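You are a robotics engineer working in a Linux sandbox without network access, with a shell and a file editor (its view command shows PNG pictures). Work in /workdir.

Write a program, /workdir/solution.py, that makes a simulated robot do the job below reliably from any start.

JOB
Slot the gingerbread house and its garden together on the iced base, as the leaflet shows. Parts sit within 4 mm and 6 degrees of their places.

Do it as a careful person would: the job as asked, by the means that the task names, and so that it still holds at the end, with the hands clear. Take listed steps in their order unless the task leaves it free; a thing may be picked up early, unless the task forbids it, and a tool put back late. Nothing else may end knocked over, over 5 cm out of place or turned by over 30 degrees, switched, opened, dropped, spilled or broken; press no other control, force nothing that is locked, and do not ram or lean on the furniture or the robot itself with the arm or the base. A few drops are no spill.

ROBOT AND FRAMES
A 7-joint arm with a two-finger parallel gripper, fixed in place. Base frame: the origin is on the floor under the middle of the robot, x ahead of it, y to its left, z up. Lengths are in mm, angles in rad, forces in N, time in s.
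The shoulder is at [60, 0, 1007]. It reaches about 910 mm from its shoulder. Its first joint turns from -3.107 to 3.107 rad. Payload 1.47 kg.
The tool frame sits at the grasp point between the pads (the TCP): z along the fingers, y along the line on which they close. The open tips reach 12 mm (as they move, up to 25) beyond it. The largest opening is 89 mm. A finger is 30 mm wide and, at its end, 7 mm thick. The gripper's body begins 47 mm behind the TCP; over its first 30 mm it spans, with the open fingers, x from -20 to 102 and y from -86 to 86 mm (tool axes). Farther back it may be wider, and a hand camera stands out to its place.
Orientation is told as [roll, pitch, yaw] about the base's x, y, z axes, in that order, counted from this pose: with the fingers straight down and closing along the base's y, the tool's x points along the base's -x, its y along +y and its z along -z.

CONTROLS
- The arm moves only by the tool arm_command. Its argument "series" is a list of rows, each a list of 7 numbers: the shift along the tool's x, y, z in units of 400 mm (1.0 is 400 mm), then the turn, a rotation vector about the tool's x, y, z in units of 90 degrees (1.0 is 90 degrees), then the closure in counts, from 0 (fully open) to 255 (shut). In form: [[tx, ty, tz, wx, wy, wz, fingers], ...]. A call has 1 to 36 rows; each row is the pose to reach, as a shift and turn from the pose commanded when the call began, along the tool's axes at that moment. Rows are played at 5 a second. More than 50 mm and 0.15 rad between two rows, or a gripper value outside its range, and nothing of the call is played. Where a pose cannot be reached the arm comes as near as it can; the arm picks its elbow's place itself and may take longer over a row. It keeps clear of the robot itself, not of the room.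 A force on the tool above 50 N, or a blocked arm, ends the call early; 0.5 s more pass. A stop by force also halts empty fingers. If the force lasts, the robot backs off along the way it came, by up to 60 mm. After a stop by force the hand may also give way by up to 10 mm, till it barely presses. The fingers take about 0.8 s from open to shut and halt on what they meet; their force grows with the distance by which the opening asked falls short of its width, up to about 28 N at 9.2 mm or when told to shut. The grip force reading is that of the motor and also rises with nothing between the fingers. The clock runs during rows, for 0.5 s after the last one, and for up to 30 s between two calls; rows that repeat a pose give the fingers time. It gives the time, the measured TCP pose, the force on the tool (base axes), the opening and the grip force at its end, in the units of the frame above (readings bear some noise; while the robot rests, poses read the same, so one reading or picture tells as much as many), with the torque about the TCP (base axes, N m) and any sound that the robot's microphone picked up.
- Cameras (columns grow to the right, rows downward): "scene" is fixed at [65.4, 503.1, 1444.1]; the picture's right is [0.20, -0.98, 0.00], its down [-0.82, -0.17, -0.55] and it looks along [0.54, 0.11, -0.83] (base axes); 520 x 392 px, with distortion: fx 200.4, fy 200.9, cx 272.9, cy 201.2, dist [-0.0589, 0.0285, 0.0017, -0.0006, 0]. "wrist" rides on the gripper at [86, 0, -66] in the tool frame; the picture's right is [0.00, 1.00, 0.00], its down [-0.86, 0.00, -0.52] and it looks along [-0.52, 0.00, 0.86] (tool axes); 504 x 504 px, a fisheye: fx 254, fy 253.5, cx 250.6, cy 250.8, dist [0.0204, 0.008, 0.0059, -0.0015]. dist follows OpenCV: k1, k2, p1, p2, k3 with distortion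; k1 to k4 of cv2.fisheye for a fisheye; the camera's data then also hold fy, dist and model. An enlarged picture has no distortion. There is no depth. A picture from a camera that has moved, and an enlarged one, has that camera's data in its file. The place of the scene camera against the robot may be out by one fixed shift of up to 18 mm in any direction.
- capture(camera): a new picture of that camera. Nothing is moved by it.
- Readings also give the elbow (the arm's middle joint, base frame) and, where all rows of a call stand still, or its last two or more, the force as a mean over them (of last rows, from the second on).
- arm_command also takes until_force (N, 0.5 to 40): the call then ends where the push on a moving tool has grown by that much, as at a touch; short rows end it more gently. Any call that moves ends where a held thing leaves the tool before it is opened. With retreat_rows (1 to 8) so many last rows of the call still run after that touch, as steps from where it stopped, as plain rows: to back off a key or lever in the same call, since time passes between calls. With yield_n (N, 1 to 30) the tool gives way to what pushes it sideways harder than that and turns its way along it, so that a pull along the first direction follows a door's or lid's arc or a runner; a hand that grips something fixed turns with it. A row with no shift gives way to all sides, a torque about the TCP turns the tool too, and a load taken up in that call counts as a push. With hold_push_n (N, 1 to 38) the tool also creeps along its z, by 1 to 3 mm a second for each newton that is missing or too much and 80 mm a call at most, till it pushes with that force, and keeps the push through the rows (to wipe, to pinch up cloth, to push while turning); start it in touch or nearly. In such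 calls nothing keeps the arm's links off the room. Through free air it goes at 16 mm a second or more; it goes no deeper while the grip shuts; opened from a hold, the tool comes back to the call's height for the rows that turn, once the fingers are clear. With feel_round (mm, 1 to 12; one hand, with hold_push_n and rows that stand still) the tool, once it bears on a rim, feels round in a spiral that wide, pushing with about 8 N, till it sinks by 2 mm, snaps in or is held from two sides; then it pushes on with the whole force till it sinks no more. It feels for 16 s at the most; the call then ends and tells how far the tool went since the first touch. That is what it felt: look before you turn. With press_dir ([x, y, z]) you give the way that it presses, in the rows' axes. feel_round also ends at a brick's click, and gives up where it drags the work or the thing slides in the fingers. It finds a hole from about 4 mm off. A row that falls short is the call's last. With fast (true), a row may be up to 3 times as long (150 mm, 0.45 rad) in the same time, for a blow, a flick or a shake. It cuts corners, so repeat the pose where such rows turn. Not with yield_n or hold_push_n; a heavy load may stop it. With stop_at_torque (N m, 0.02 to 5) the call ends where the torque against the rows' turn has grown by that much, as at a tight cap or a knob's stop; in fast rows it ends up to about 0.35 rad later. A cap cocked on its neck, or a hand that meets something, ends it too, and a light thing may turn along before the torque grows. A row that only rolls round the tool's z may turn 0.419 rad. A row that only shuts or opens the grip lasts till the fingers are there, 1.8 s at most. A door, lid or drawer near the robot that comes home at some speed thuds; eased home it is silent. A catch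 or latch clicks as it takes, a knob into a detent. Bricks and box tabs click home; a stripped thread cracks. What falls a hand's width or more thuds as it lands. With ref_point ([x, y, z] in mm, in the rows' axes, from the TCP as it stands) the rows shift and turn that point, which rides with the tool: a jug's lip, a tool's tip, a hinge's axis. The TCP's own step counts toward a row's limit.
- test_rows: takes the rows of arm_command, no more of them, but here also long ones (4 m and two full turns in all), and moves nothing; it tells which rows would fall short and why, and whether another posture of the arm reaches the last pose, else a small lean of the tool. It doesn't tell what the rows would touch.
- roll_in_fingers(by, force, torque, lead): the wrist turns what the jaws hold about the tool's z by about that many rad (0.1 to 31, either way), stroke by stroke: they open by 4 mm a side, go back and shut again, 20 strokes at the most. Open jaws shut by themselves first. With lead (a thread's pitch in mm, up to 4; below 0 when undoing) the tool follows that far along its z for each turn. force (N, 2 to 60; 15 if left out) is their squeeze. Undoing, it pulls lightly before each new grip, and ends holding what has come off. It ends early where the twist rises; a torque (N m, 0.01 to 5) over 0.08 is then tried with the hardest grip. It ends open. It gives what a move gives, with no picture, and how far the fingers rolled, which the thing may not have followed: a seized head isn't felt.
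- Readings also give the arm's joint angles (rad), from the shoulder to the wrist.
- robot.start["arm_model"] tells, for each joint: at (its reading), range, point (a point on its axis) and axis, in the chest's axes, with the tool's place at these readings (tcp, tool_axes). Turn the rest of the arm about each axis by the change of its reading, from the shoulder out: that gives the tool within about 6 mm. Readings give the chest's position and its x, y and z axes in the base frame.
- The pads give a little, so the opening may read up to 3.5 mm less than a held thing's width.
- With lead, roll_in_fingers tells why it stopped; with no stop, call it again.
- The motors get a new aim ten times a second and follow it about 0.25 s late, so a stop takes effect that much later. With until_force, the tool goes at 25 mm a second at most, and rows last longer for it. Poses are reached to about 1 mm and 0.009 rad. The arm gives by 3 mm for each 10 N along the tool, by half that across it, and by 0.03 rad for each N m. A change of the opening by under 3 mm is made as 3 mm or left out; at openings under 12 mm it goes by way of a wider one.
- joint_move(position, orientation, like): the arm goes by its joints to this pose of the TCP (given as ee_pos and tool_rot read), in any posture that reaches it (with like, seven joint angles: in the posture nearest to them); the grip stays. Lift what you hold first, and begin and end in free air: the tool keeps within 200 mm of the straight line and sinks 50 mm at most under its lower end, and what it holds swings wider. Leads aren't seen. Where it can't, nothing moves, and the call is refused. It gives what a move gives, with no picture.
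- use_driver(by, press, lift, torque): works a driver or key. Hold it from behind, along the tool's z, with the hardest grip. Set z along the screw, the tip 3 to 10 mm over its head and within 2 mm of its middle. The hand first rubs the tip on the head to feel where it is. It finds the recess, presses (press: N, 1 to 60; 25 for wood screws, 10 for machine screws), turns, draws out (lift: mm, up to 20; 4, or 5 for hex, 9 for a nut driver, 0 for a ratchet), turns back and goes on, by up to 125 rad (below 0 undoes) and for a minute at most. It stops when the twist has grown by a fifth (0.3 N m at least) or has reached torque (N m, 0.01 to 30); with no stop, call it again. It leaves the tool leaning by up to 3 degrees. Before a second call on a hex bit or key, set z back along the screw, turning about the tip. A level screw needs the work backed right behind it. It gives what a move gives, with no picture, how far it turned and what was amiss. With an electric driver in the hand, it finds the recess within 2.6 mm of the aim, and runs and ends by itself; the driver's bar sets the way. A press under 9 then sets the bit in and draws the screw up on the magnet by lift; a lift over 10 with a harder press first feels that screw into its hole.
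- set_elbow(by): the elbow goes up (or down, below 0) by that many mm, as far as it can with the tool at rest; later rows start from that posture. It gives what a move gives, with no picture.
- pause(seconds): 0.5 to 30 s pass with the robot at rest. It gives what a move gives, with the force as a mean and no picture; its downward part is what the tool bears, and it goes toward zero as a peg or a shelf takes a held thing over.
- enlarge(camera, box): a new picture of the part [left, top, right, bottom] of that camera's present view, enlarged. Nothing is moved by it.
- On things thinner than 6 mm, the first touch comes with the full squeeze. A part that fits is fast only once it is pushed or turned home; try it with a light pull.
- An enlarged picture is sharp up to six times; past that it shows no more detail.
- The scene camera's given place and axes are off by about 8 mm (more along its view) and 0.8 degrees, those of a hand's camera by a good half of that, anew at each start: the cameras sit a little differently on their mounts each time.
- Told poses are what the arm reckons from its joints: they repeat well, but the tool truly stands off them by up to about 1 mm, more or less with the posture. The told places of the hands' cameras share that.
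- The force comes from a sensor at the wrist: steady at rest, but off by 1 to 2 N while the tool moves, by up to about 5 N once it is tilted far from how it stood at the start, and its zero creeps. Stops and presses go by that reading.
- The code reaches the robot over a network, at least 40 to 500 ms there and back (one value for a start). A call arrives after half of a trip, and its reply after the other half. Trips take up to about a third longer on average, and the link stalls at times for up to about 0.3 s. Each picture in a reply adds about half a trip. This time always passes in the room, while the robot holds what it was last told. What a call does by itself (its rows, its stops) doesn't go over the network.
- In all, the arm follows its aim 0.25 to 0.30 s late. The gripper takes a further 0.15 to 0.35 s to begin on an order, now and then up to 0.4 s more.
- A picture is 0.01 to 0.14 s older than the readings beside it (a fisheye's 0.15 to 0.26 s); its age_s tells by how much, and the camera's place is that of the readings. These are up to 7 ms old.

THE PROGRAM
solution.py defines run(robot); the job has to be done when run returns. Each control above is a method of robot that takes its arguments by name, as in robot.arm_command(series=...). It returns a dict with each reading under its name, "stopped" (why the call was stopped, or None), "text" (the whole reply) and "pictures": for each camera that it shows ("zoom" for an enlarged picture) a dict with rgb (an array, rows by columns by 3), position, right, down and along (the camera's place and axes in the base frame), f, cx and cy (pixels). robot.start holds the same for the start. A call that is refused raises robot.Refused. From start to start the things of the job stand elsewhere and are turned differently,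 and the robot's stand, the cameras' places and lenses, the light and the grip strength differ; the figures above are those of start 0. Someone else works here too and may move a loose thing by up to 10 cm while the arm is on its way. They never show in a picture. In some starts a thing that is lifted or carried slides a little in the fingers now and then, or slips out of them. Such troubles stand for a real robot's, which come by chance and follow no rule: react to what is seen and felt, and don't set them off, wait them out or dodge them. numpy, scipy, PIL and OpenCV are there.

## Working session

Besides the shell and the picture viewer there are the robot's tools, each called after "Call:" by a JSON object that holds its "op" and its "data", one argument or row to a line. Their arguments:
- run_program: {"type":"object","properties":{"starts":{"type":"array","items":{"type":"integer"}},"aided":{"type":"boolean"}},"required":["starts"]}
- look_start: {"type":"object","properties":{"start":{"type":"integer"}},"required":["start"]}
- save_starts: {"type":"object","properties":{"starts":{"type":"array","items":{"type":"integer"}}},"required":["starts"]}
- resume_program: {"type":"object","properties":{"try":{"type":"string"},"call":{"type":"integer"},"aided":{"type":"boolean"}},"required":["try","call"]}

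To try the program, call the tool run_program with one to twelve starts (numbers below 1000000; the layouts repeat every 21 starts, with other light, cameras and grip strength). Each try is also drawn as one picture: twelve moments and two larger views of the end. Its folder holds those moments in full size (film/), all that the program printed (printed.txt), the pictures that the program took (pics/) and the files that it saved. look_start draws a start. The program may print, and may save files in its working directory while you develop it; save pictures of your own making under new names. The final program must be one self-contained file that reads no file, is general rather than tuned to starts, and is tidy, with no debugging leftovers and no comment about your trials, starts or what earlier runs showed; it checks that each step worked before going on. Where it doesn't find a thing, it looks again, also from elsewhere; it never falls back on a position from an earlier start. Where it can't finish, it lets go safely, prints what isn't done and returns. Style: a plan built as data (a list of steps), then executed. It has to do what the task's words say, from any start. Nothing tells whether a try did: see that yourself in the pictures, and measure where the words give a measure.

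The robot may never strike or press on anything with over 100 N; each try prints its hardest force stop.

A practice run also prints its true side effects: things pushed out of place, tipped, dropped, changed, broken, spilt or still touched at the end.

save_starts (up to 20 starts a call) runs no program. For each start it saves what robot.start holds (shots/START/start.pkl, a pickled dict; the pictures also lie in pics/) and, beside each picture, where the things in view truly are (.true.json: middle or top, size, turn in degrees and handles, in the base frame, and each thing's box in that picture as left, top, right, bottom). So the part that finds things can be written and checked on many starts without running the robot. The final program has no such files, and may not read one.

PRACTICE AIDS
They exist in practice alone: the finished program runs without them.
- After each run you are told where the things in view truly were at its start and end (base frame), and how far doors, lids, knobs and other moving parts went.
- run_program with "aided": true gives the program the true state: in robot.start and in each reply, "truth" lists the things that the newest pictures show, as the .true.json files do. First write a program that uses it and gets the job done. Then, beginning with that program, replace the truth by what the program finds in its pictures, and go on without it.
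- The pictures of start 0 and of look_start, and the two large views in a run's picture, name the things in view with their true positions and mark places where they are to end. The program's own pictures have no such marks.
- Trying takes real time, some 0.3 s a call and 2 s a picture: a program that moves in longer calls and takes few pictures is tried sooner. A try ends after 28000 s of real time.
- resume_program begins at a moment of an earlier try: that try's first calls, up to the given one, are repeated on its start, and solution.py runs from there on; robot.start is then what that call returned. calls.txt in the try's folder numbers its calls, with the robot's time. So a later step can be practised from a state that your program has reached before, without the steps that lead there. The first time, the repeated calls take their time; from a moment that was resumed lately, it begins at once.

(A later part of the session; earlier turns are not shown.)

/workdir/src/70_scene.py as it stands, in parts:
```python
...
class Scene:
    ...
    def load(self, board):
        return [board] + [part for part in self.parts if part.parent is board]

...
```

```bash
cd /workdir && cat src/80_build.py; cat dev/hooks.py; cat dev/x12.py; cat dev/ed.py; cat build.sh
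```

```text
# ---------------------------------------------------------------------------------------------
# Doing the steps
# ---------------------------------------------------------------------------------------------

class Builder:
    """Carries out the plan."""

    def __init__(self, robot):
        self.arm = Arm(robot)
        self.kinematics = self.arm.kinematics
        self.mover = Mover(self.arm, [])
        self.scene = Scene(Eyes(robot, self.arm), self.mover)
        self.base = self.scene.base

    def prepare(self):
        self.arm.fingers(gap_for(THICK))
        views = self.scene.survey()
        for part in self.scene.parts:
            if part.step.board is None:
                self.scene.find(part, views)
        self.draw_rack_near()

    def draw_rack_near(self):
        """Pulls the rack round a little by one of its parts, if its far parts are hard to reach."""
        rack, kinematics = self.scene.boards["rack"], self.kinematics
        load = self.scene.load(rack)
        others = [body for body in self.scene.bodies if body not in load and body is not self.scene.table]
        far = [part for part in load[1:] if part.kind in (WALLS, GABLES)]
        middle = shift(*RACK.centre)

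        def moved(x, y, degrees):
            return rack.pose @ middle @ spot(x, y, 0, degrees * DEG) @ inverse(middle)

        def effort(x, y, degrees):
            total = 3 * any((x, y, degrees)) + np.hypot(x, y) / 30 + abs(degrees) / 15
            for part in far:
                grips, _, costs = grips_of(part.kind)
                poses = moved(x, y, degrees) @ part.local @ grips[grips[:, 2, 2] < -0.7]
                total += np.min(costs[grips[:, 2, 2] < -0.7] + 2 * leaning(poses)
                                + 2 * kinematics.strain(shift(z=25) @ poses))
            return total

        shifts = [(0, 0)] + [tuple(point) for radius in (20, 38) for point in circle(radius, 0, 0, 7, np.pi, 2 * np.pi)]
        moves = sorted(((*point, degrees) for point in shifts for degrees in range(-21, 22, 7)),
                       key=lambda move: effort(*move))
        for move in moves[:moves.index((0, 0, 0))]:
            way = steps_through([rack.pose, moved(*move)], 8, 0.05)
            if clearance(RACK, way, others, 7).min() >= min(6, clearance(RACK, rack.pose, others, 7)[0] - 1):
                return self.drag(rack, way[-1])

    def drag(self, board, goal):
        """Slides a board over the table by a part that stands in it."""
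        for handle in [part for part in self.scene.load(board)[1:] if part.kind is FENCES]:
            transfer = choose_transfer(self.kinematics, handle, [handle.pose], 0, self.scene.bodies)
            if transfer:
                self.grasp(handle, transfer)
                way = steps_through([board.pose, goal], 2, 0.01)
                self.arm.follow([T @ handle.local @ transfer.grip for T in way], step=3, swing=0.02, until_force=25)
                board.local = self.arm.pose @ inverse(handle.local @ transfer.grip)
                self.let_go(transfer.width)
                return self.scene.find_board(board, self.scene.measure_board)

    def grasp(self, part, transfer):
        """Looks at the part on the way to it, and closes the fingers on it."""
        arm = self.arm
        arm.fingers(gap_for(transfer.width))
        for back in (2.5 * STANDOFF, STANDOFF):
            T = part.pose @ transfer.grip @ shift(z=-back)
            if back == STANDOFF or self.kinematics.postures(T)[1][0] < np.inf:
                self.mover.travel(T)
                if not self.scene.measure(part):
                    raise Trouble(f"the {part.name} isn't where it was")
        T = part.pose @ transfer.grip
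        if not arm.follow([T @ shift(z=4 - STANDOFF), T], step=4.5, until_force=7):
            self.let_go(transfer.width)
            raise Trouble(f"the fingers met something at the {part.name}")
        arm.fingers(0)
        if not -3.6 < arm.opening - transfer.width < 1.5:
            self.let_go(transfer.width)
            raise Trouble(f"the fingers missed the {part.name}")

    def let_go(self, width):
        self.arm.fingers(gap_for(width))
        self.arm.follow([self.arm.aim @ shift(z=-STANDOFF)], step=10)

    def pick(self, part):
        """Takes the part up, with a grip that also suits its place."""
        arm, step = self.arm, part.step
        choices = [part.kind.symmetries]
        if part.kind is SNOWMEN and part.parent is not self.base:
            choices.append([turn(Z, angle * DEG) for angle in range(0, 360, 30)])
        for turns in choices:
            goals = [self.base.pose @ step.place @ T for T in turns]
            transfer = choose_transfer(self.kinematics, part, goals, step.entry, self.scene.bodies)
            if transfer:
                break
        else:
            raise Trouble(f"no grip suits the {part.name}")
        self.place = inverse(self.base.pose) @ transfer.goal
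        rise = (step.entry if part.parent is self.base else STOCK_DEPTH) + 9
        self.grasp(part, transfer)
        Hold(arm.tool, part, transfer)
        if not arm.follow([shift(z=rise) @ arm.aim], step=4):
            raise Trouble(f"the {part.name} didn't come up")

    def put(self, part):
        """Sets the held part in its place, lets go and looks at it."""
        self.seat(part, self.place)
        width = part.parent.width
        part.put(self.base.pose @ self.place, self.base)
        self.let_go(width)
        if self.scene.examine([part]):
            raise Trouble(f"the {part.name} isn't where it was put")

    def sits(self, part):
        distance, angle = part.error(self.base)
        return part.parent is self.base and distance < 3 and angle < 4.5 * DEG

    def recover(self, part):
        """Finds out how things stand after a trouble."""
        arm, scene = self.arm, self.scene
        if part.rides_on(arm.tool):
            if arm.opening > 2:
                return scene.find_board(self.base, scene.measure_board)
            part.put(part.pose)
            scene.forget(part)
            arm.fingers(gap_for(THICK))
        elif part in scene.bodies:
            if part.parent:
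                scene.find_board(part.parent, scene.measure_board)
            if scene.examine([part]):
                scene.forget(part)

    def achieve(self, part):
        """Works on one step till its part sits in its place."""
        for _ in range(6):
            try:
                if part not in self.scene.bodies:
                    self.scene.find(part)
                if not self.sits(part):
                    if not part.rides_on(self.arm.tool):
                        self.pick(part)
                    self.put(part)
                if self.sits(part):
                    return
            except Trouble:
                with suppress(Trouble):
                    self.recover(part)
        raise Trouble(f"the {part.name} can't be put in its place")

    def seat(self, part, place):
        """Brings the held part over its place, lines it up by sight and lowers it by touch."""
        arm, entry = self.arm, part.step.entry
        caught = 6.0 if part.parent.flat else 4.0

        def over(height, x=0.0, y=0.0):
            return self.base.pose @ place @ shift(x, y, height) @ inverse(part.pose) @ arm.pose

        def height():
            return between(self.base.pose @ place, part.pose)[2]

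        def look(slip, reach, *cameras):
            if arm.opening < 2 or not self.scene.measure_held(part, slip, reach, cameras):
                raise Trouble(f"the {part.name} or the base is gone")

        def square(level):
            for _ in range(3):
                if apart(arm.pose, over(level))[1] > 0.2 * DEG:
                    arm.settle(over(level), (self.base.pose @ place)[:3, 2])

        def lower(level, step, x=0.0, y=0.0):
            return arm.follow([over(height() - 1, x, y), over(level, x, y)], step=step, until_force=4.5)

        self.mover.travel(over(entry + 18))
        look(4, 8, "wrist", "scene")
        if apart(arm.pose, over(entry + 12))[0] > 8:
            arm.follow([over(entry + 14)], step=4)
        for x, y in [(0, 0), (0, 0), (0, 0.5), (0, -0.5), (1, 0), (-1, 0), (0, 0), (2, 0), (-2, 0)]:
            for level in (entry + 5, DEPTH + 5):
                if height() > level + 4:
                    if not lower(level, 3, x, y):
                        break
                    look(2, 5, "wrist")
                    square(level)
            else:
                lower(-1.5, 1.3, x, y)
            if height() > caught:
                look(4, 7, "wrist", "scene")
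            if height() <= caught:
                return
            level = max(height() + 4, DEPTH + 4)
            arm.follow([over(level)], step=2)
            look(2, 5, "wrist", "scene")
            square(level)
        raise Trouble(f"the {part.name} won't go in")

    def build(self):
        self.prepare()
        for part in self.scene.parts:
            self.achieve(part)
        self.scene.examine(self.scene.parts, 4)


def run(robot):
    Builder(robot).build()


# ---- development hooks ----
import pickle, traceback, time as _time
np.set_printoptions(precision=2, suppress=True, linewidth=200)
DEV = dict(n=0, t=0.0, truth={}, log=open('dev.log', 'w'))
def LOG(*a):
    print('%6.1f' % DEV['t'], *a, file=DEV['log'], flush=True)
def dg(s): return np.r_[s[:3], s[3:] / DEG]
def _draw(view, outlines):
    im = np.ascontiguousarray(view.picture['rgb'][..., ::-1]).copy()
    for o in outlines:
        if o.view is not view: continue
        u = view.project(carry(o.body.pose, o.points)); m = o.matched()
        for p, g in zip(u, m):
            cv2.circle(im, tuple(np.clip(np.round(p * 4), -9999, 9999).astype(int).tolist()), 4, (255, 255, 0) if g > .3 else (255, 0, 255), -1, cv2.LINE_AA, 2)
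    return cv2.resize(im, (504, 504 * im.shape[0] // im.shape[1]))
_fit = Fit.__init__
def _fit2(self, views, bodies, free, scenery, reach, priors=None):
    before = {f: f.local for f in free}; t0 = _time.process_time()
    DEV['n'] += 1
    _fit(self, views, bodies, free, scenery, reach, priors)
    ims = [_draw(v, self.outlines) for v in views[:4]]; h = max(i.shape[0] for i in ims)
    cv2.imwrite('fit%03d.jpg' % DEV['n'], np.hstack([np.pad(i, ((0, h - i.shape[0]), (0, 0), (0, 0))) for i in ims]), [1, 88])
    sup = ' '.join('%s %d/%.2f' % (b.name.replace(' ', '_'), *self.support(b)) for b in bodies if self.support(b)[0] > 0 or b in free or b.parent in free and type(b.parent) is Hold)
    LOG('  fit%03d' % DEV['n'], '%.1fs' % (_time.process_time() - t0), sup[:230])
    for f in list(free)[:3]:
        LOG('       ', getattr(f, 'name', type(f).__name__), dg(between(before[f], f.local)), ('IH %s sd %s' % (dg(between(f.first, f.local)), dg(self.spread(f)))) if type(f) is Hold else '')
Fit.__init__ = _fit2
_vote = vote
def vote(views, pattern, *a):
    s, T = _vote(views, pattern, *a); LOG('  vote', len(views), len(pattern), '%.2f' % s, T[:2, 3], '%.0f' % (bearing(T[:, 0]) / DEG)); return s, T
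_take = Arm.take
def _take2(self, reply, aim=None):
    DEV['t'] = reply['t']; DEV['reply'] = reply; _take(self, reply, aim)
    if self.stopped: LOG('  STOP', str(self.stopped)[:70], reply['ft_force'], 'w', self.opening)
    elif aim is not None and apart(aim, self.pose)[0] > 3: LOG('  SHORT', dg(between(aim, self.pose)), self.joints, reply['text'][-150:].replace('\n', ' '))
Arm.take = _take2
_choose = choose_transfer
def choose_transfer(k, part, *a):
    t0 = _time.process_time(); tr = _choose(k, part, *a)
    LOG('  grip', None if tr is None else (tr.grip[:3, 3].round(), tr.grip[:3, 0].round(1), 'lean %.0f %.0f cost %.1f' % (lean_of(part.pose @ tr.grip) / DEG, lean_of(tr.goal @ tr.grip) / DEG, tr.cost)), '%.1fs' % (_time.process_time() - t0)); return tr
def _wrap(cls, name, after=None):
    f = getattr(cls, name)
    def g(self, *a, **k):
        r = f(self, *a, **k); after(self, a, k, r); return r
    setattr(cls, name, g)
def _held(arm):
    B = DEV['B']
    for p in B.scene.parts:
        if p.rides_on(arm.tool):
            return min((dg(between(B.base.pose @ p.step.place @ y, p.pose)) for y in p.kind.symmetries), key=lambda s: abs(s[3:]).max())
_wrap(Arm, 'follow', lambda s, a, k, r: k.get('until_force') and LOG('  guarded', r, _held(s), DEV['reply']['ft_force']))
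_wrap(Arm, 'settle', lambda s, a, k, r: LOG('  settle', _held(s)))
_wrap(Arm, 'fingers', lambda s, a, k, r: a[0] == 0 and LOG('  closed', s.opening, 'joints', s.joints))
_wrap(Scene, 'measure_held', lambda s, a, k, r: LOG('  held', _held(s.mover.arm), 'IH', dg(between(a[0].parent.first, a[0].parent.local)).round(1), 'w', s.mover.arm.opening, _truth(a[0])))
_wrap(Scene, 'examine', lambda s, a, k, r: LOG('  examined, missing', [p.name for p in r], [(round(p.error(s.base)[0], 1), round(p.error(s.base)[1] / DEG, 1)) for p in a[0]].__repr__().replace('np.float64', '')))
_wrap(Scene, 'hunches', lambda s, a, k, r: LOG('  hunches', np.round(r[:6]).tolist()))
_wrap(Scene, 'find_nose', lambda s, a, k, r: LOG('  nose', r, a[0].position, a[0].pose[:3, 2], '%.1f' % (bearing(a[0].pose[:, 0]) / DEG)))
_wrap(Builder, 'drag', lambda s, a, k, r: LOG('  dragged, off goal', dg(between(a[1], a[0].pose))))
_route = Mover.route
def _route2(self, goal):
    t0 = _time.process_time(); r = _route(self, goal)
    if len(r) > 1: LOG('  route', (r[0][:3, 3] - self.arm.pose[:3, 3]).round(), (r[-2][:3, 3] - goal[:3, 3]).round(), '%.1fs' % (_time.process_time() - t0))
    return r
Mover.route = _route2
_move = Builder.achieve
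def _move2(self, part, *a):
    LOG('MOVE', part.name); r = _move(self, part, *a)
    LOG('DONE', part.name, min((dg(between(self.base.pose @ part.step.place @ y, part.pose)) for y in part.kind.symmetries), key=lambda s: abs(s[3:]).max())); return r
Builder.achieve = _move2
_trouble = Trouble.__init__
def _trouble2(self, *a):
    LOG('TROUBLE', *a); _trouble(self, *a)
    if 'arm didn' in a[0] and DEV['B'].arm.opening < 2 and DEV.get('halt', 1):
        for k in ('scene', 'wrist'): DEV['B'].scene.eyes.look(k)
        DEV['B'].scene.eyes.look('scene', around(DEV['B'].base, 200)); raise SystemError('dropped')
Trouble.__init__ = _trouble2
_init = Builder.__init__
def _init2(self, robot): DEV['B'] = self; _init(self, robot)
Builder.__init__ = _init2
_run = run
def run(robot):
    try: _run(robot)
    except Exception as e:
        LOG(traceback.format_exc()); print('EXC', repr(e))
_elbow = Arm.raise_elbow
def _elbow2(self):
    q, t = self.joints, DEV['t']; _elbow(self); LOG('  elbow', q, self.joints, '%.1fs' % (DEV['t'] - t))
Arm.raise_elbow = _elbow2
_wrap(Arm, 'jump', lambda s, a, k, r: LOG('  jump', r, s.joints))
def pack(v): return dict(pic=v.picture, cam='wrist' if v.camera is DEV['B'].scene.eyes.cameras['wrist'] else 'scene', carrier=v.carrier.local, hand=v.hand.local, w=round(DEV['B'].arm.opening))
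DEV['looks'] = []
def _look_after(s, a, k, v):
    B = DEV['B']
    DEV['looks'].append(dict(cam=a[0], carrier=v.carrier.local, hand=v.hand.local, w=round(s.arm.opening), t=DEV['t'], fit=DEV['n'] + 1, camlocal=v.camera.local, gains=v.camera.gains,
                             bodies=[(b.name, b.pose, getattr(b.parent, 'name', None if b.parent is None else 'held')) for b in B.scene.bodies]))
    pickle.dump(DEV['looks'], open('looks.pkl', 'wb'))
_wrap(Eyes, 'look', _look_after)

def _truth(p):
    """the true middle in the part's believed frame, and true yaw and tilt"""
    c = carry(p.pose, p.shape.centre); key = p.name.split()[-1]
    ts = [x for x in DEV['truth'] if key in x['name'] and np.linalg.norm(np.array(x['centre']) - c) < 30]
    if not ts: return ''
    x = min(ts, key=lambda x: np.linalg.norm(np.array(x['centre']) - c))
    return 'TRUE %s yaw %.1f tilt %s' % (carry(inverse(p.pose), x['centre']).round(1) - p.shape.centre.round(1), (x['yaw'] - bearing(p.pose[:, 0]) / DEG + 90) % 180 - 90, x['tilt'])
class _Spy:
    def __init__(s, r): s.r = r
    def note(s, x): DEV['truth'] = x.get('truth', []) + [t for t in DEV['truth'] if DEV.get('tt') == DEV['t']]; DEV['tt'] = DEV['t']; return x
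    def capture(s, **k): return s.note(s.r.capture(**k))
    def enlarge(s, **k): return s.note(s.r.enlarge(**k))
_wrap(Eyes, '__init__', lambda s, a, k, r: setattr(s, 'robot', _Spy(s.robot)))
_wrap(Scene, 'examine', lambda s, a, k, r: len(a[0]) == 1 and LOG('  examined', _truth(a[0][0])))
_wrap(Scene, 'measure', lambda s, a, k, r: LOG('  measured', r, _truth(a[0])))

# ---- resuming ----
DEV['calls'] = 0; DEV['states'] = []
class _Robot:
    def __init__(s, r):
        s._r, s.start, s.Refused = r, dict(r.start), r.Refused
        if 'STATE' in globals():
            s.start.update(STATE['start']); DEV['calls'] = STATE['call']
            s.start['pictures'] = {k: s.capture(camera=k)['pictures'][k] for k in ('scene', 'wrist')}
    def __getattr__(s, name):
        f = getattr(s._r, name)
        def g(**k):
            DEV['calls'] += 1; r = f(**k)
            if 'sound' in r['text'].lower() or 'hear' in r['text'].lower(): LOG('  SOUND', [l for l in r['text'].split('\n') if 'sound' in l.lower() or 'hear' in l.lower()])
            return r
        return g
_run2 = run
def run(robot): _run2(_Robot(robot))
def _dump(B):
    s = B.arm.robot.start
    DEV['states'].append(dict(t=DEV['t'], call=DEV['calls'], start={k: s[k] for k in ('arm_model', 'chest axes', 'chest position')},
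        cams={k: (c.local, c.gains) for k, c in B.scene.eyes.cameras.items()},
        bodies=[(b.name, b.pose, getattr(b.parent, 'name', None)) for b in B.scene.bodies]))
    pickle.dump(DEV['states'], open('states.pkl', 'wb'))
_move3 = Builder.achieve
def _move4(self, part, *a):
    if not self.sits(part): _dump(self)
    return _move3(self, part, *a)
Builder.achieve = _move4
def _restore(self):
    sc = self.scene; named = {b.name: b for b in sc.parts + list(sc.boards.values()) + [sc.table, sc.leaflet]}
    for k, (T, g) in STATE['cams'].items(): sc.eyes.cameras[k].local, sc.eyes.cameras[k].gains = T, g
    for n, T, p in STATE['bodies']: named[n].put(T)
    for n, T, p in STATE['bodies']:
        named[n].put(T, named.get(p)); sc.know(named[n])
if 'STATE' in globals(): Builder.prepare = _restore

def _exp(self):
    self.prepare(); arm = self.arm; sc = self.scene
    def true_z(part):
        sc.eyes.look('wrist', around(part, 10)); return _truth(part)
    for name in ('left side wall', 'door'):
        part = next(p for p in sc.parts if p.name == name)
        self.pick(part); place = self.place
        def over(height, x=0.0, y=0.0, yaw=0.0): return self.base.pose @ place @ spot(x, y, height, yaw * DEG) @ inverse(part.pose) @ arm.pose
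        def height(): return between(self.base.pose @ place, part.pose)[2]
        def down(): return (arm.aim[:3, :3].T @ -Z).tolist()
        def lower(x=0, y=0, yaw=0): return arm.follow([over(height() - 1, x, y, yaw), over(-2, x, y, yaw)], step=1.0, until_force=3)
        def here(): return between(self.base.pose @ place, part.pose)
        self.mover.travel(over(26)); sc.measure_held(part, 4)
        for method, dx, dy, yaw in [('plain', 0, 0, 0), ('feel', 2.2, 0, 0), ('shuffle', 2.2, 0, 0), ('feel', 0, 1.6, 0), ('scrub', 0, 1.6, 0), ('feel', -2, -1.5, 0), ('scrub', -2, -1.5, 0), ('shuffle', -2.2, 0, 0), ('feel', 0, 0, 1.0), ('scrub', 0, 0, 1.0)]:
            LOG('TRIAL', name, method, dx, dy, yaw)
            arm.follow([over(13)], step=3); sc.measure_held(part)
            for _ in range(2):
                if apart(arm.pose, over(13, dx, dy, yaw))[1] > 0.2 * DEG or abs(dx) + abs(dy): arm.settle(over(13, dx, dy, yaw), Z)
            lower(dx, dy, yaw); LOG('  RESULT lower', _held(arm), true_z(part))
            t0 = DEV['t']; A = arm.aim; R = (self.base.pose @ place)[:3, :3]
            if method == 'feel':
                arm.send([A] * 3, hold_push_n=4, feel_round=3.5, press_dir=down())
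            elif method in ('shuffle', 'scrub'):
                pts = [(0, 0), (1, 0), (2, 0), (2.8, 0), (2.8, 0), (2, 0), (1, 0), (0, 0), (-1, 0), (-2, 0), (-2.8, 0), (-2.8, 0), (-2, 0), (-1, 0), (0, 0), (0, 0)]
                if method == 'scrub': pts = [(2.8 * np.sin(k * np.pi / 4), 1.8 * np.sin(k * np.pi / 16)) for k in range(33)]
                arm.send([shift(*R @ (x, y, 0)) @ A for x, y in pts], hold_push_n=3, press_dir=down())
            if method != 'plain':
                r = DEV['reply']; LOG('  RESULT', method, '%.1fs' % (DEV['t'] - t0), _held(arm), r['ft_force'], true_z(part), r['stopped'], '|', [l[:200] for l in r['text'].split('\n') if 'felt' in l or 'went' in l or 'push' in l])
            if height() > 6:
                arm.follow([over(13)], step=2); sc.measure_held(part, 2); arm.settle(over(13), Z); lower()
                if height() > 2: arm.send([arm.aim] * 3, hold_push_n=4, feel_round=3.5, press_dir=down())
                LOG('  again', _held(arm), true_z(part))
                if height() > 6: return
            part.put(self.base.pose @ place, self.base); self.let_go(6); sc.examine(part, True)
            self.pick(part); place = self.place
        arm.follow([over(13)], step=3); sc.measure_held(part); arm.settle(over(13), Z); lower()
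        if height() > 6: return
        part.put(self.base.pose @ place, self.base); self.let_go(6)
Builder.build = _exp
def sub(f,a,b,n=1):
    f='/workdir/src/'+f; s=open(f).read(); assert s.count(a)>=1,(f,a); assert n!=1 or s.count(a)==1,(f,a,s.count(a)); open(f,'w').write(s.replace(a,b))
#!/bin/bash
# build.sh [extra files appended]
cat /workdir/src/[0-9]*.py "$@" > /workdir/solution.py
```

```bash
cd /workdir && cat src/45_search.py; cat dev/S.py dev/mkresume.py dev/log.sh dev/t7.py; ls runs
```

```text
# ---------------------------------------------------------------------------------------------
# Finding things from afar by their colours
# ---------------------------------------------------------------------------------------------

TABLE_HEIGHT = 740.0
CELL = 4.0
MAP = np.stack(np.meshgrid(np.arange(-350, 1150, CELL), np.arange(-900, 1100, CELL), indexing="ij"), -1)


def plane(height):
    return np.concatenate([MAP, np.full(MAP.shape[:2] + (1,), height)], -1)


def marks(colour, weight, points, height=0.0, frame=np.eye(4)):
    """Points of a thing, counted from the table, that should show a colour (or not, by the weight)."""
    points = np.array(points, float)
    if points.shape[1] == 2:
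        points = np.c_[points, np.zeros(len(points))]
    return [(colour, weight / len(points), point) for point in carry(shift(z=height) @ frame, points)]


def both_sides(points):
    return list(points) + [(-point[0], *point[1:]) for point in points if point[0]]


BASE_BLANKS = both_sides([(0, 40), (20, 25), (20, 55), (80, 20), (80, 70), (115, 15), (65, -30), (65, -60),
                          (20, -80), (0, 97), (120, -68)]) + [(112, 70)]
BASE_MARKS = (marks(INK, 1.6, both_sides([(45, y) for y in (-8, 20, 40, 60, 88)] + [(0, 0), (25, 0), (0, 80), (25, 80)]
                                         + [(x, -94) for x in (52, 78, 104)] + [(102, -35), (92, -35), (102, -45)]
                                         + [(0, -32 - 21 * k) for k in range(4)]) + [(-112, 70)], BOARD)
              + marks(INK, -1.6, BASE_BLANKS, BOARD) + marks(WHITE, 0.3, BASE_BLANKS, BOARD))
RACK_MARKS = (marks(BROWN, 0.3, both_sides([(x, y, 60) for x in (40, 66, 92) for y in (0, -60)]), 0)
              + marks(BROWN, 0.15, both_sides([(x, -180, 35) for x in (45, 66, 87)]))
              + marks(DARK_GREEN, 0.3, [(x + dx, -120, 35) for x in (-100, -34) for dx in (-10, 10)])
              + marks(LIGHT_GREEN, 0.3, [(x + dx, -120, 35) for x in (100, 34) for dx in (-10, 10)])
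              + marks(WHITE, 0.1, both_sides([(0, -180), (60, -240), (115, -240), (120, -200)]), BOARD))
TRAY_MARKS = (marks(MINT, 0.6, both_sides([(125, y) for y in (70, 0, -80, -150, -205)] + [(0, 70), (0, 0), (60, -205)]),
                    BOARD)
              + marks(MINT, -0.6, both_sides([(150, y) for y in (60, -70, -200)] + [(90, 98), (90, -234)]), BOARD)
              + marks(MINT, -0.4, both_sides(list(product((30, 98), (-48, 0, 48)))), BOARD)
              + marks(BROWN, 0.4, both_sides(list(product((64,), (-54, -24, 24, 54)))), BOARD + THICK))
LEAFLET_BLANKS = [(-100, 65), (-95, 35), (25, 65), (55, 45), (185, 50), (185, 20), (175, 285), (-165, 248), (190, 240),
                  (125, 235), (-105, 145), (-50, 145), (30, 20)]
LEAFLET_MARKS = (marks(INK, 1.6, [(x, 287) for x in range(-185, 100, 40)]
                       + [(-78, 232), (0, 228), (83, 232), (181, 205), (-152, 145), (-78, 112), (7, 145), (88, 145),
                          (173, 150), (-155, 55), (-30, 68), (-35, 55), (108, 62), (132, 62)], frame=LEANING)
                 + marks(INK, -1.6, LEAFLET_BLANKS, frame=LEANING) + marks(WHITE, 0.3, LEAFLET_BLANKS, frame=LEANING))


def colour_map(view, colour, height, ink_width):
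    """How much each cell of a level plane shows a colour, and whether it is in view."""
    places = view.project(plane(height))
    pixels = view.sample(places)
    if colour == INK:
        brightness = pixels.min(-1)
        paper = cv2.morphologyEx(brightness, cv2.MORPH_CLOSE, np.ones((int(ink_width / CELL),) * 2))
        like = (1 - brightness / (paper + 0.02)) * ramp(paper, 0.35, 0.55)
    else:
        like = likeness(colour, pixels)
    seen = view.shows(places) & (view.sample(places, view.cover([view.hand], 2)) == 0)
    return np.float32([like * seen, seen])


def vote(views, pattern, table, ink_width=24.0, blur=3.0):
    """The spot on the table where a pattern of marks fits the views best, and how well."""
    maps, rim, best = {}, 85, (-np.inf, None)
    for colour, z in {(colour, round(point[2] / 10) * 10) for colour, _, point in pattern}:
        like, seen = sum(colour_map(view, colour, table + z, ink_width) for view in views)
        maps[colour, z] = np.pad(cv2.GaussianBlur(like / np.maximum(seen, 1), None, blur / CELL), rim)
    rows, columns = MAP.shape[:2]
    for yaw in np.arange(0, 360, 3) * DEG:
        score = np.zeros((rows, columns), np.float32)
        cells = np.round(carry(turn(Z, yaw), [point for _, _, point in pattern])[:, :2] / CELL).astype(int) + rim
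        for (colour, weight, point), (i, j) in zip(pattern, cells):
            score += np.float32(weight) * maps[colour, round(point[2] / 10) * 10][i:i + rows, j:j + columns]
        if score.max() > best[0]:
            best = score.max(), spot(*MAP[np.unravel_index(score.argmax(), score.shape)], table, yaw)
    return best


def corners_and_curves(view, hidden, height):
    """How much each cell of a level plane shows edges that run in several directions, and whether it is in view."""
    places = view.project(plane(height))
    seen = cv2.erode(np.uint8(view.shows(places, 8) & (view.sample(places, hidden) == 0)), np.ones((3, 3)))
    slopes = np.array(np.gradient(np.log(view.sample(places) + 0.15), axis=(0, 1)))
    along, across = slopes * (seen / np.maximum(np.sqrt((slopes ** 2).sum((0, 3))) / 0.35, 1))[..., None]
    a, b, c, seen = (cv2.GaussianBlur(np.float32(image), None, 14 / CELL) for image in
                     ((along * along).sum(2), (along * across).sum(2), (across * across).sum(2), seen))
    return np.array([np.sqrt(np.maximum((a + c) / 2 - np.hypot((a - c) / 2, b), 0)), seen])


class Sheet:
    """The part of a view round a point, as seen square on, in which a shape's outline is sought."""

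    SPAN, SIZE = 46, 82

    def __init__(self, view, shape, near):
        sight = unit(near - view.pose[:3, 3])
        right = unit(np.cross(sight, view.pose[:3, 1]))
        self.view, self.shape, self.cell = view, shape, max(shape.radius, 42) / 30
        self.frame = pose(np.c_[right, np.cross(sight, right), sight], near)
        steps = np.arange(-self.SIZE, self.SIZE + 1) * self.cell
        places = view.project(carry(self.frame, np.stack(np.meshgrid(steps, steps, [0], indexing="ij"), -1)[:, :, 0]))
        seen = view.shows(places, 4) & (view.sample(places, view.cover([view.hand], 2)) == 0)
        pixels = view.sample(places, cv2.GaussianBlur(view.pixels, None, 1.5))
        self.colours = {colour: np.float32(likeness(colour, pixels) * seen) for colour in set(shape.edges.colours)}
        slopes = np.array(np.gradient(np.log(pixels + 0.1), axis=(0, 1)))
        strength, self.borders = np.sqrt((slopes ** 2).sum((0, 3))) + 1e-6, []
        for direction in circle(1, count=16)[:8]:
            square = np.linalg.norm(np.tensordot(direction, slopes, 1), axis=2) / strength
            border = np.float32(ramp(strength, 0.03, 0.3) * square ** 6 * seen)
            self.borders.append(border - cv2.blur(border, (9, 9)))

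    def scores(self, T):
        """How well the shape, turned as T, matches with its middle at each cell."""
        edges, R = self.shape.edges, self.frame[:3, :3].T @ T[:3, :3]
        across = np.cross(edges.tangents, R[2])
        rim = np.flatnonzero(((edges.left @ R[2]) * (edges.right @ R[2]) < 0) & (np.linalg.norm(across, axis=1) > 0.25))
        rim = rim[np.linspace(0, len(rim) - 1, 70).astype(int)]
        outward = unit(across[rim] * np.sign((across * (edges.left + edges.right))[rim].sum(1))[:, None])
        rays = (edges.points[rim] + 0.8 * outward)[:, None] - np.arange(3, 50, 4)[:, None] * R[2]
        shown = self.shape.distance(rays, 1).min(1) > 0
        rim, outward = rim[shown], (outward[shown] @ R.T)[:, :2]
        points = ((edges.points[rim] - self.shape.centre) @ R.T)[:, :2] / self.cell + self.SIZE - self.SPAN
        sectors, width = np.round(bearing(outward.T) / np.pi * 8).astype(int) % 8, 2 * self.SPAN + 1
        score = np.zeros((width, width), np.float32)
        for (i, j), (k, m), sector, colour in zip(np.round(points).astype(int), np.round(points - 1.5 * outward).astype(int),
                                                  sectors, edges.colours[rim]):
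            score += (0.3 + self.borders[sector][i:i + width, j:j + width]) * (
                0.3 + self.colours[colour][k:k + width, m:m + width])
        return score / (len(rim) + 5)

    def cells(self, points):
        """The cells at which the points are seen, and whether they lie on the sheet."""
        eye, points = (carry(inverse(self.frame), p) for p in (self.view.pose[:3, 3], points))
        cells = np.round(points[:, :2] * (eye[2] / (eye[2] - points[:, 2:])) / self.cell).astype(int)
        return tuple(cells.clip(-self.SPAN, self.SPAN).T + self.SPAN), (np.abs(cells) <= self.SPAN).all(1)


def likely_poses(views, shape, turns, near, floor, rises, count):
    """The poses of a shape near a point, at some rises over the floor, that best match the views."""
    sheets, found = [Sheet(view, shape, near) for view in views], []
    steps = np.arange(-Sheet.SPAN, Sheet.SPAN + 1) * sheets[0].cell
    grid = np.stack(np.meshgrid(near[0] + steps, near[1] + steps, floor + np.array(rises)), -1).reshape(-1, 3)
    for T in turns:
        middles, score = grid - Z * carry(T, shape.points - shape.centre)[:, 2].min(), 0
        for sheet in sheets:
            cells, inside = sheet.cells(middles)
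            score += sheet.scores(T)[cells] * inside
        found.append((score.max(), pose(T[:3, :3], middles[score.argmax()]) @ shift(*-shape.centre)))
    best = []
    for _, T in sorted(found, key=lambda pair: -pair[0]):
        outline = carry(T, shape.points[::10])
        if all(shape.distance(carry(inverse(other), outline), 10).max() > 0.15 * shape.radius for other in best):
            best.append(T)
            if len(best) == count:
                break
    return best


def grey_gains(pixels):
    """The gains that make the bright, pale ones among these pixels grey."""
    pixels = pixels.reshape(-1, 3).astype(float)
    pale = pixels[(pixels.max(1) < 250) & (np.ptp(pixels, axis=1) < 0.3 * pixels.max(1))]
    if len(pale) < 20:
        return np.ones(3)
    bright = pale[pale.sum(1) >= np.percentile(pale.sum(1), 70)]
    colour = np.median(bright / bright.mean(1, keepdims=True), axis=0)
    return colour.mean() / colour


"""offline helpers on top of the sources"""
import glob,sys,os,json,pickle,time
for _f in sorted(glob.glob('/workdir/src/[0-9]*.py')): exec(compile(open(_f).read(),_f,'exec'),globals())
sys.path.insert(0,'/workdir')
from mont import mont
np.set_printoptions(precision=2,suppress=True,linewidth=200)
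def loadpic(f):
    d=json.load(open(f[:-4]+'.json'))
    for k in ('position','right','down','along','dist'):
        if k in d: d[k]=np.array(d[k],float)
    d['rgb']=cv2.imread(f)[...,::-1].copy(); d['file']=f; return d
def loadrun(r,kind=''):
    return [loadpic(f) for f in sorted(glob.glob(f'/workdir/runs/{r}/pics/*{kind}.png'),key=lambda f:int(os.path.basename(f).split('_')[0]))]
MOUNT0=pose(Rotation.from_matrix(np.array([[0,1,0],[-0.8557,0,-0.5175],[-0.5175,0,0.8557]]).T).as_matrix(),[86.15,0.1,-66.4])
def wview(pic,cam,w=89):
    tool=Frame(told_pose(pic)@inverse(MOUNT0)); return View(pic,cam,tool,Body('hand',hand(int(round(w)))[0],np.eye(4),tool))
def draw(view,outlines,s=1.0):
    im=cv2.resize(np.ascontiguousarray(view.picture['rgb'][...,::-1]),None,fx=s,fy=s,interpolation=cv2.INTER_CUBIC)
    for o in outlines:
        if o.view is not view: continue
        u=view.project(carry(o.body.pose,o.points)); m=o.matched() if o.places is not None else np.zeros(len(u))
        for k,(p,g) in enumerate(zip(u,m)):
            cv2.circle(im,tuple(np.round(((p+.5)*s-.5)*4).astype(int).tolist()),4,(255,255,0) if g>.3 else (255,0,255),-1,cv2.LINE_AA,2)
    return im
def ortho(view,T,x0,x1,y0,y1,s):
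    xs=np.arange(x0,x1,1/s)+.5/s; ys=np.arange(y1,y0,-1/s)-.5/s
    A,B=np.meshgrid(xs,ys); u=view.project(carry(T,np.stack([A,B,0*A],-1))).astype(np.float32)
    return cv2.remap(np.ascontiguousarray(view.picture['rgb'][...,::-1]),u[...,0],u[...,1],cv2.INTER_CUBIC)
def grid(im,x0,x1,y0,y1,s,step=10,lab=20):
    ov=im.copy()
    for x in range(int(np.ceil(x0/step))*step,int(x1)+1,step):
        u=int(round((x-x0)*s-.5)); cv2.line(ov,(u,0),(u,im.shape[0]),(255,255,0),1)
    for y in range(int(np.ceil(y0/step))*step,int(y1)+1,step):
        v=int(round((y1-y)*s-.5)); cv2.line(ov,(0,v),(im.shape[1],v),(255,255,0),1)
    im=cv2.addWeighted(ov,0.3,im,0.7,0)
    for x in range(int(np.ceil(x0/lab))*lab,int(x1)+1,lab): cv2.putText(im,str(x),(int((x-x0)*s)+1,12),0,0.4,(0,255,255),1)
    for y in range(int(np.ceil(y0/lab))*lab,int(y1)+1,lab): cv2.putText(im,str(y),(1,int((y1-y)*s)-2),0,0.4,(0,255,255),1)
    return im
def looks(run):
    """the views that Eyes.look took, with the bodies as then believed"""
    L=pickle.load(open(f'/workdir/runs/{run}/looks.pkl','rb'))
    files=sorted(glob.glob(f'/workdir/runs/{run}/pics/*.png'),key=lambda f:int(os.path.basename(f).split('_')[0]))
    files=[f for f in files if not os.path.basename(f).startswith('000_')]
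    assert len(files)==len(L),(len(files),len(L))
    for l,f in zip(L,files): l['file']=f
    return L
def lview(l):
    c=Camera(l['camlocal']); c.gains=l['gains']
    return View(loadpic(l['file']),c,Frame(l['carrier']),Body('hand',hand(l['w'])[l['cam']=='scene'],l['hand']))
def lbodies(l):
    sh={s.label:s.kind.shape for s in PLAN}|dict(table=TABLE,base=BASE,rack=RACK,tray=TRAY,leaflet=LEAFLET)
    B={n:Body(n,sh[n],T) for n,T,p in l['bodies']}
    for n,T,p in l['bodies']:
        if p in B: B[n].put(T,B[p])
    return B
"""mkresume.py RUN t [RUN t ...]: writes dev/_state.py with the believed state at the first look after time t; prints the call to resume from"""
exec(open('/workdir/dev/S.py').read())
import base64
run,t=sys.argv[1],float(sys.argv[2])
start=run.split('start')[1]
if os.path.exists(f'/workdir/runs/{run}/states.pkl'):
    S=min(pickle.load(open(f'/workdir/runs/{run}/states.pkl','rb')),key=lambda s:abs(s['t']-t))
else:
    L=looks(run); k=max(k for k,l in enumerate(L) if l['t']<=t+0.05)
    s0=pickle.load(open(f'/workdir/shots/{start}/start.pkl','rb'))
    cams={l['cam']:(l['camlocal'],l['gains']) for l in L[:k+2]}
    calls=[l.split() for l in open(f'/workdir/runs/{run}/calls.txt')]
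    S=dict(t=t,bodies=L[k+1]['bodies'],cams=cams,start={k:s0[k] for k in ('arm_model','chest axes','chest position')},call=max(int(c[0]) for c in calls if float(c[1])<=t+0.05))
open('/workdir/dev/_state.py','w').write('import pickle, base64\nSTATE = pickle.loads(base64.b64decode(%r))\n'%base64.b64encode(pickle.dumps(S)))
print('resume at call',S['call'],'t',S['t'])
#!/bin/bash
# log.sh run [pattern]
grep -v '^ *[0-9.]* \{8\}' /workdir/runs/$1/dev.log | grep -E "${2:-MOVE|DONE|TROUBLE|STOP|SHORT|Error|examined|nose|dragged|line }" | cut -c1-${3:-150}
exec(open('/workdir/dev/lay.py').read())
for i in map(int,sys.argv[1:]):
    st,B=layout(i); K=Kinematics(st); print('start',i)
    parts=[Part(s,s.stock,B[s.board]) if s.board else Part(s,B['tray'].pose@spot(170,-100,-20,1)) for s in PLAN]
    for s,p in zip(PLAN,parts):
        t0=time.time(); tr=choose_transfer(K,p,[B['base'].pose@s.place@y for y in s.kind.symmetries],s.entry,list(B.values())+parts)
        if tr is None: print('  ',s.label,'NONE r=%.0f'%np.hypot(*(p.position[:2]-[60,0])),'%.1fs'%(time.time()-t0))
        elif len(sys.argv)==2 or tr.cost>9: print('  ',s.label,tr.grip[:3,3].round(),'x',tr.grip[:3,0].round(1),'lean %.0f %.0f'%(lean_of(p.pose@tr.grip)/DEG,lean_of(tr.goal@tr.grip)/DEG),'cost %.1f'%tr.cost,'r=%.0f'%np.hypot(*(p.position[:2]-[60,0])),'%.1fs'%(time.time()-t0))
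        p.put(B['base'].pose@s.place,B['base'])
002_start0
003_start0
004_start0
005_start0
006_start0
007_start0
008_start0
009_start1
010_start7
011_start0
011_start1
012_start0
012_start7
013_start1
013_start10
013_start2
013_start3
013_start4
013_start5
013_start6
013_start8
014_start0
014_start2
014_start3
014_start4
014_start5
014_start8
015_start2
015_start4
015_start5
015_start8
016_start0
016_start2
016_start4
016_start5
017_start2
018_start2
```

View /workdir/start0/pics/000_scene.png

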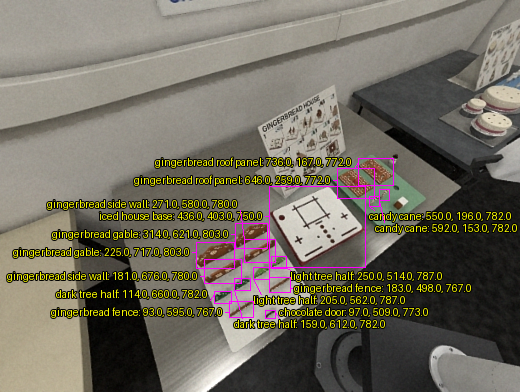

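```bash
cd /workdir && grep -h "SHORT" runs/01[3-6]*/dev.log | cut -c1-260 | head -20; python3 -c "
import pickle; s=pickle.load(open('shots/0/start.pkl','rb')); print(s['arm_model']['range']); print(s.keys())"
```

```text
 281.1   SHORT [-35.29 170.56 -16.46 -10.15  -2.72  23.22] [ 3.06 -0.77 -0.63  2.25 -0.61  1.22  0.49] t: 281.1
 200.4   SHORT [ 1.67  2.46  0.44 -0.27  0.08  0.19] [ 1.79  0.8   0.31  1.29 -0.36  0.67  0.85] t: 200.4
 221.8   SHORT [-30.28 153.36 -15.    -8.86  -2.35  20.61] [ 3.04 -0.78 -0.62  2.26 -0.59  1.2   0.48] t: 221.8
 199.2   SHORT [-0.62 11.26 -1.83 -0.53 -0.3   1.4 ] [ 2.98 -0.78 -0.59  2.29 -0.59  1.15  0.47] t: 199.2
 859.7   SHORT [-0.16 -0.55 -5.63  0.17  0.02  0.26] [0.54 0.37 0.23 1.78 0.33 1.06 1.31] ut the tool's z of: [1.745, -5.236] chest position: [-0.1, -0.3, 1007.1] chest axes: [[1.0, 0.0, 0.0001], [0.0, 1.0, 0.0002], [-0.0001, -0.0002, 1.0]]
 480.8   SHORT [-1.31 -0.75 -2.72  0.19 -0.06 -0.27] [ 0.13  1.01 -0.15  1.03  0.42  0.84  2.3 ] urn about the tool's z of: [0.873, -5.934] chest position: [-0.3, -0.0, 1006.9] chest axes: [[1.0, 0.0, 0.0001], [0.0, 1.0, 0.0], [-0.0001, 0.0, 1.0]]
 547.4   SHORT [-2.04  2.05 -1.36 -0.29 -0.26  0.34] [ 0.05  0.58 -0.06  1.54  0.09  0.59 -1.23] low a turn about the tool's z of: [4.712, -2.269] chest position: [-0.2, -0.0, 1006.9] chest axes: [[1.0, 0.0, 0.0], [0.0, 1.0, 0.0], [0.0, 0.0, 1.0]]
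 595.6   SHORT [ 3.65 -1.02 -5.49  0.13  0.69 -0.05] [ 0.15  1.14 -0.16  0.83  0.11  0.82  0.1 ] urn about the tool's z of: [3.142, -3.316] chest position: [-0.4, -0.0, 1006.9] chest axes: [[1.0, 0.0, 0.0002], [0.0, 1.0, 0.0], [-0.0002, 0.0, 1.0]]
 597.6   SHORT [ 4.53 -1.03 -6.45  0.17  0.74  0.01] [ 0.15  1.14 -0.16  0.84  0.11  0.81  0.1 ] urn about the tool's z of: [3.142, -3.316] chest position: [-0.3, -0.0, 1006.9] chest axes: [[1.0, 0.0, 0.0001], [0.0, 1.0, 0.0], [-0.0001, 0.0, 1.0]]
 378.0   SHORT [-117.7    -7.89 -165.24    0.21   -0.28   -0.76] [ 2.41 -0.04 -0.39  2.08 -0.03  0.67  0.02] llow a turn about the tool's z of: [1.396, -2.967] chest position: [0.0, -0.1, 1007.1] chest axes: [[1.0, 0.0, 0.0], [0.0, 1.0, 0.0], [0.0, 0.0, 1.0]]
 379.0   SHORT [-158.16  -10.15 -221.79    0.37   -0.19   -1.04] [ 2.41 -0.04 -0.39  2.08 -0.03  0.67  0.02] llow a turn about the tool's z of: [1.396, -2.967] chest position: [0.0, -0.1, 1007.1] chest axes: [[1.0, 0.0, 0.0], [0.0, 1.0, 0.0], [0.0, 0.0, 1.0]]
 379.9   SHORT [-115.48 -124.87 -221.86    0.41   -0.07   33.96] [ 2.41 -0.04 -0.39  2.08 -0.03  0.67  0.02] llow a turn about the tool's z of: [1.396, -2.967] chest position: [0.0, -0.1, 1007.1] chest axes: [[1.0, 0.0, 0.0], [0.0, 1.0, 0.0], [0.0, 0.0, 1.0]]
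 380.9   SHORT [-115.56 -124.81 -221.88    0.41   -0.07   33.96] [ 2.41 -0.04 -0.39  2.08 -0.03  0.67  0.02] llow a turn about the tool's z of: [1.396, -2.967] chest position: [0.0, -0.1, 1007.1] chest axes: [[1.0, 0.0, 0.0], [0.0, 1.0, 0.0], [0.0, 0.0, 1.0]]
 381.9   SHORT [-127.22  108.09 -221.86    0.3    -0.3   -36.04] [ 2.41 -0.04 -0.39  2.08 -0.03  0.67  0.02] llow a turn about the tool's z of: [1.396, -2.967] chest position: [0.0, -0.1, 1007.1] chest axes: [[1.0, 0.0, 0.0], [0.0, 1.0, 0.0], [0.0, 0.0, 1.0]]
 382.8   SHORT [-127.2   108.19 -221.88    0.3    -0.3   -36.04] [ 2.41 -0.04 -0.39  2.08 -0.03  0.67  0.02] llow a turn about the tool's z of: [1.396, -2.967] chest position: [0.0, -0.1, 1007.1] chest axes: [[1.0, 0.0, 0.0], [0.0, 1.0, 0.0], [0.0, 0.0, 1.0]]
 383.8   SHORT [ 127.29  -55.8  -261.64   18.68   -6.11  137.99] [ 2.41 -0.04 -0.39  2.08 -0.03  0.67  0.02] llow a turn about the tool's z of: [1.396, -2.967] chest position: [0.0, -0.1, 1007.1] chest axes: [[1.0, 0.0, 0.0], [0.0, 1.0, 0.0], [0.0, 0.0, 1.0]]
 384.8   SHORT [ 127.32  -55.71 -261.62   18.68   -6.11  137.99] [ 2.41 -0.04 -0.39  2.08 -0.03  0.67  0.02] llow a turn about the tool's z of: [1.396, -2.967] chest position: [0.0, -0.1, 1007.1] chest axes: [[1.0, 0.0, 0.0], [0.0, 1.0, 0.0], [0.0, 0.0, 1.0]]
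 385.8   SHORT [ 114.25   71.35 -261.64  -18.38   -7.39 -139.95] [ 2.41 -0.04 -0.39  2.08 -0.03  0.67  0.02] llow a turn about the tool's z of: [1.396, -2.967] chest position: [0.0, -0.1, 1007.1] chest axes: [[1.0, 0.0, 0.0], [0.0, 1.0, 0.0], [0.0, 0.0, 1.0]]
 386.7   SHORT [ 114.16   71.4  -261.62  -18.38   -7.39 -139.95] [ 2.41 -0.04 -0.39  2.08 -0.03  0.67  0.02] llow a turn about the tool's z of: [1.396, -2.967] chest position: [0.0, -0.1, 1007.1] chest axes: [[1.0, 0.0, 0.0], [0.0, 1.0, 0.0], [0.0, 0.0, 1.0]]
 387.7   SHORT [  80.4   -92.91 -261.64   14.22  -10.18  103.32] [ 2.41 -0.04 -0.39  2.08 -0.03  0.67  0.02] llow a turn about the tool's z of: [1.396, -2.967] chest position: [0.0, -0.1, 1007.1] chest axes: [[1.0, 0.0, 0.0], [0.0, 1.0, 0.0], [0.0, 0.0, 1.0]]
[[-3.05433, 3.05433], [-2.02458, 2.05949], [-3.05433, 3.05433], [-0.05236, 3.15905], [-3.05433, 3.05433], [-1.65806, 3.10669], [-3.05433, 3.05433]]
dict_keys(['stopped', 'text', 't', 'ee_pos', 'tool_rot', 'ft_force', 'ft_torque', 'gripper_width', 'grip_force', 'joint angles', 'elbow', 'chest position', 'chest axes', 'pictures', 'arm_model'])
```

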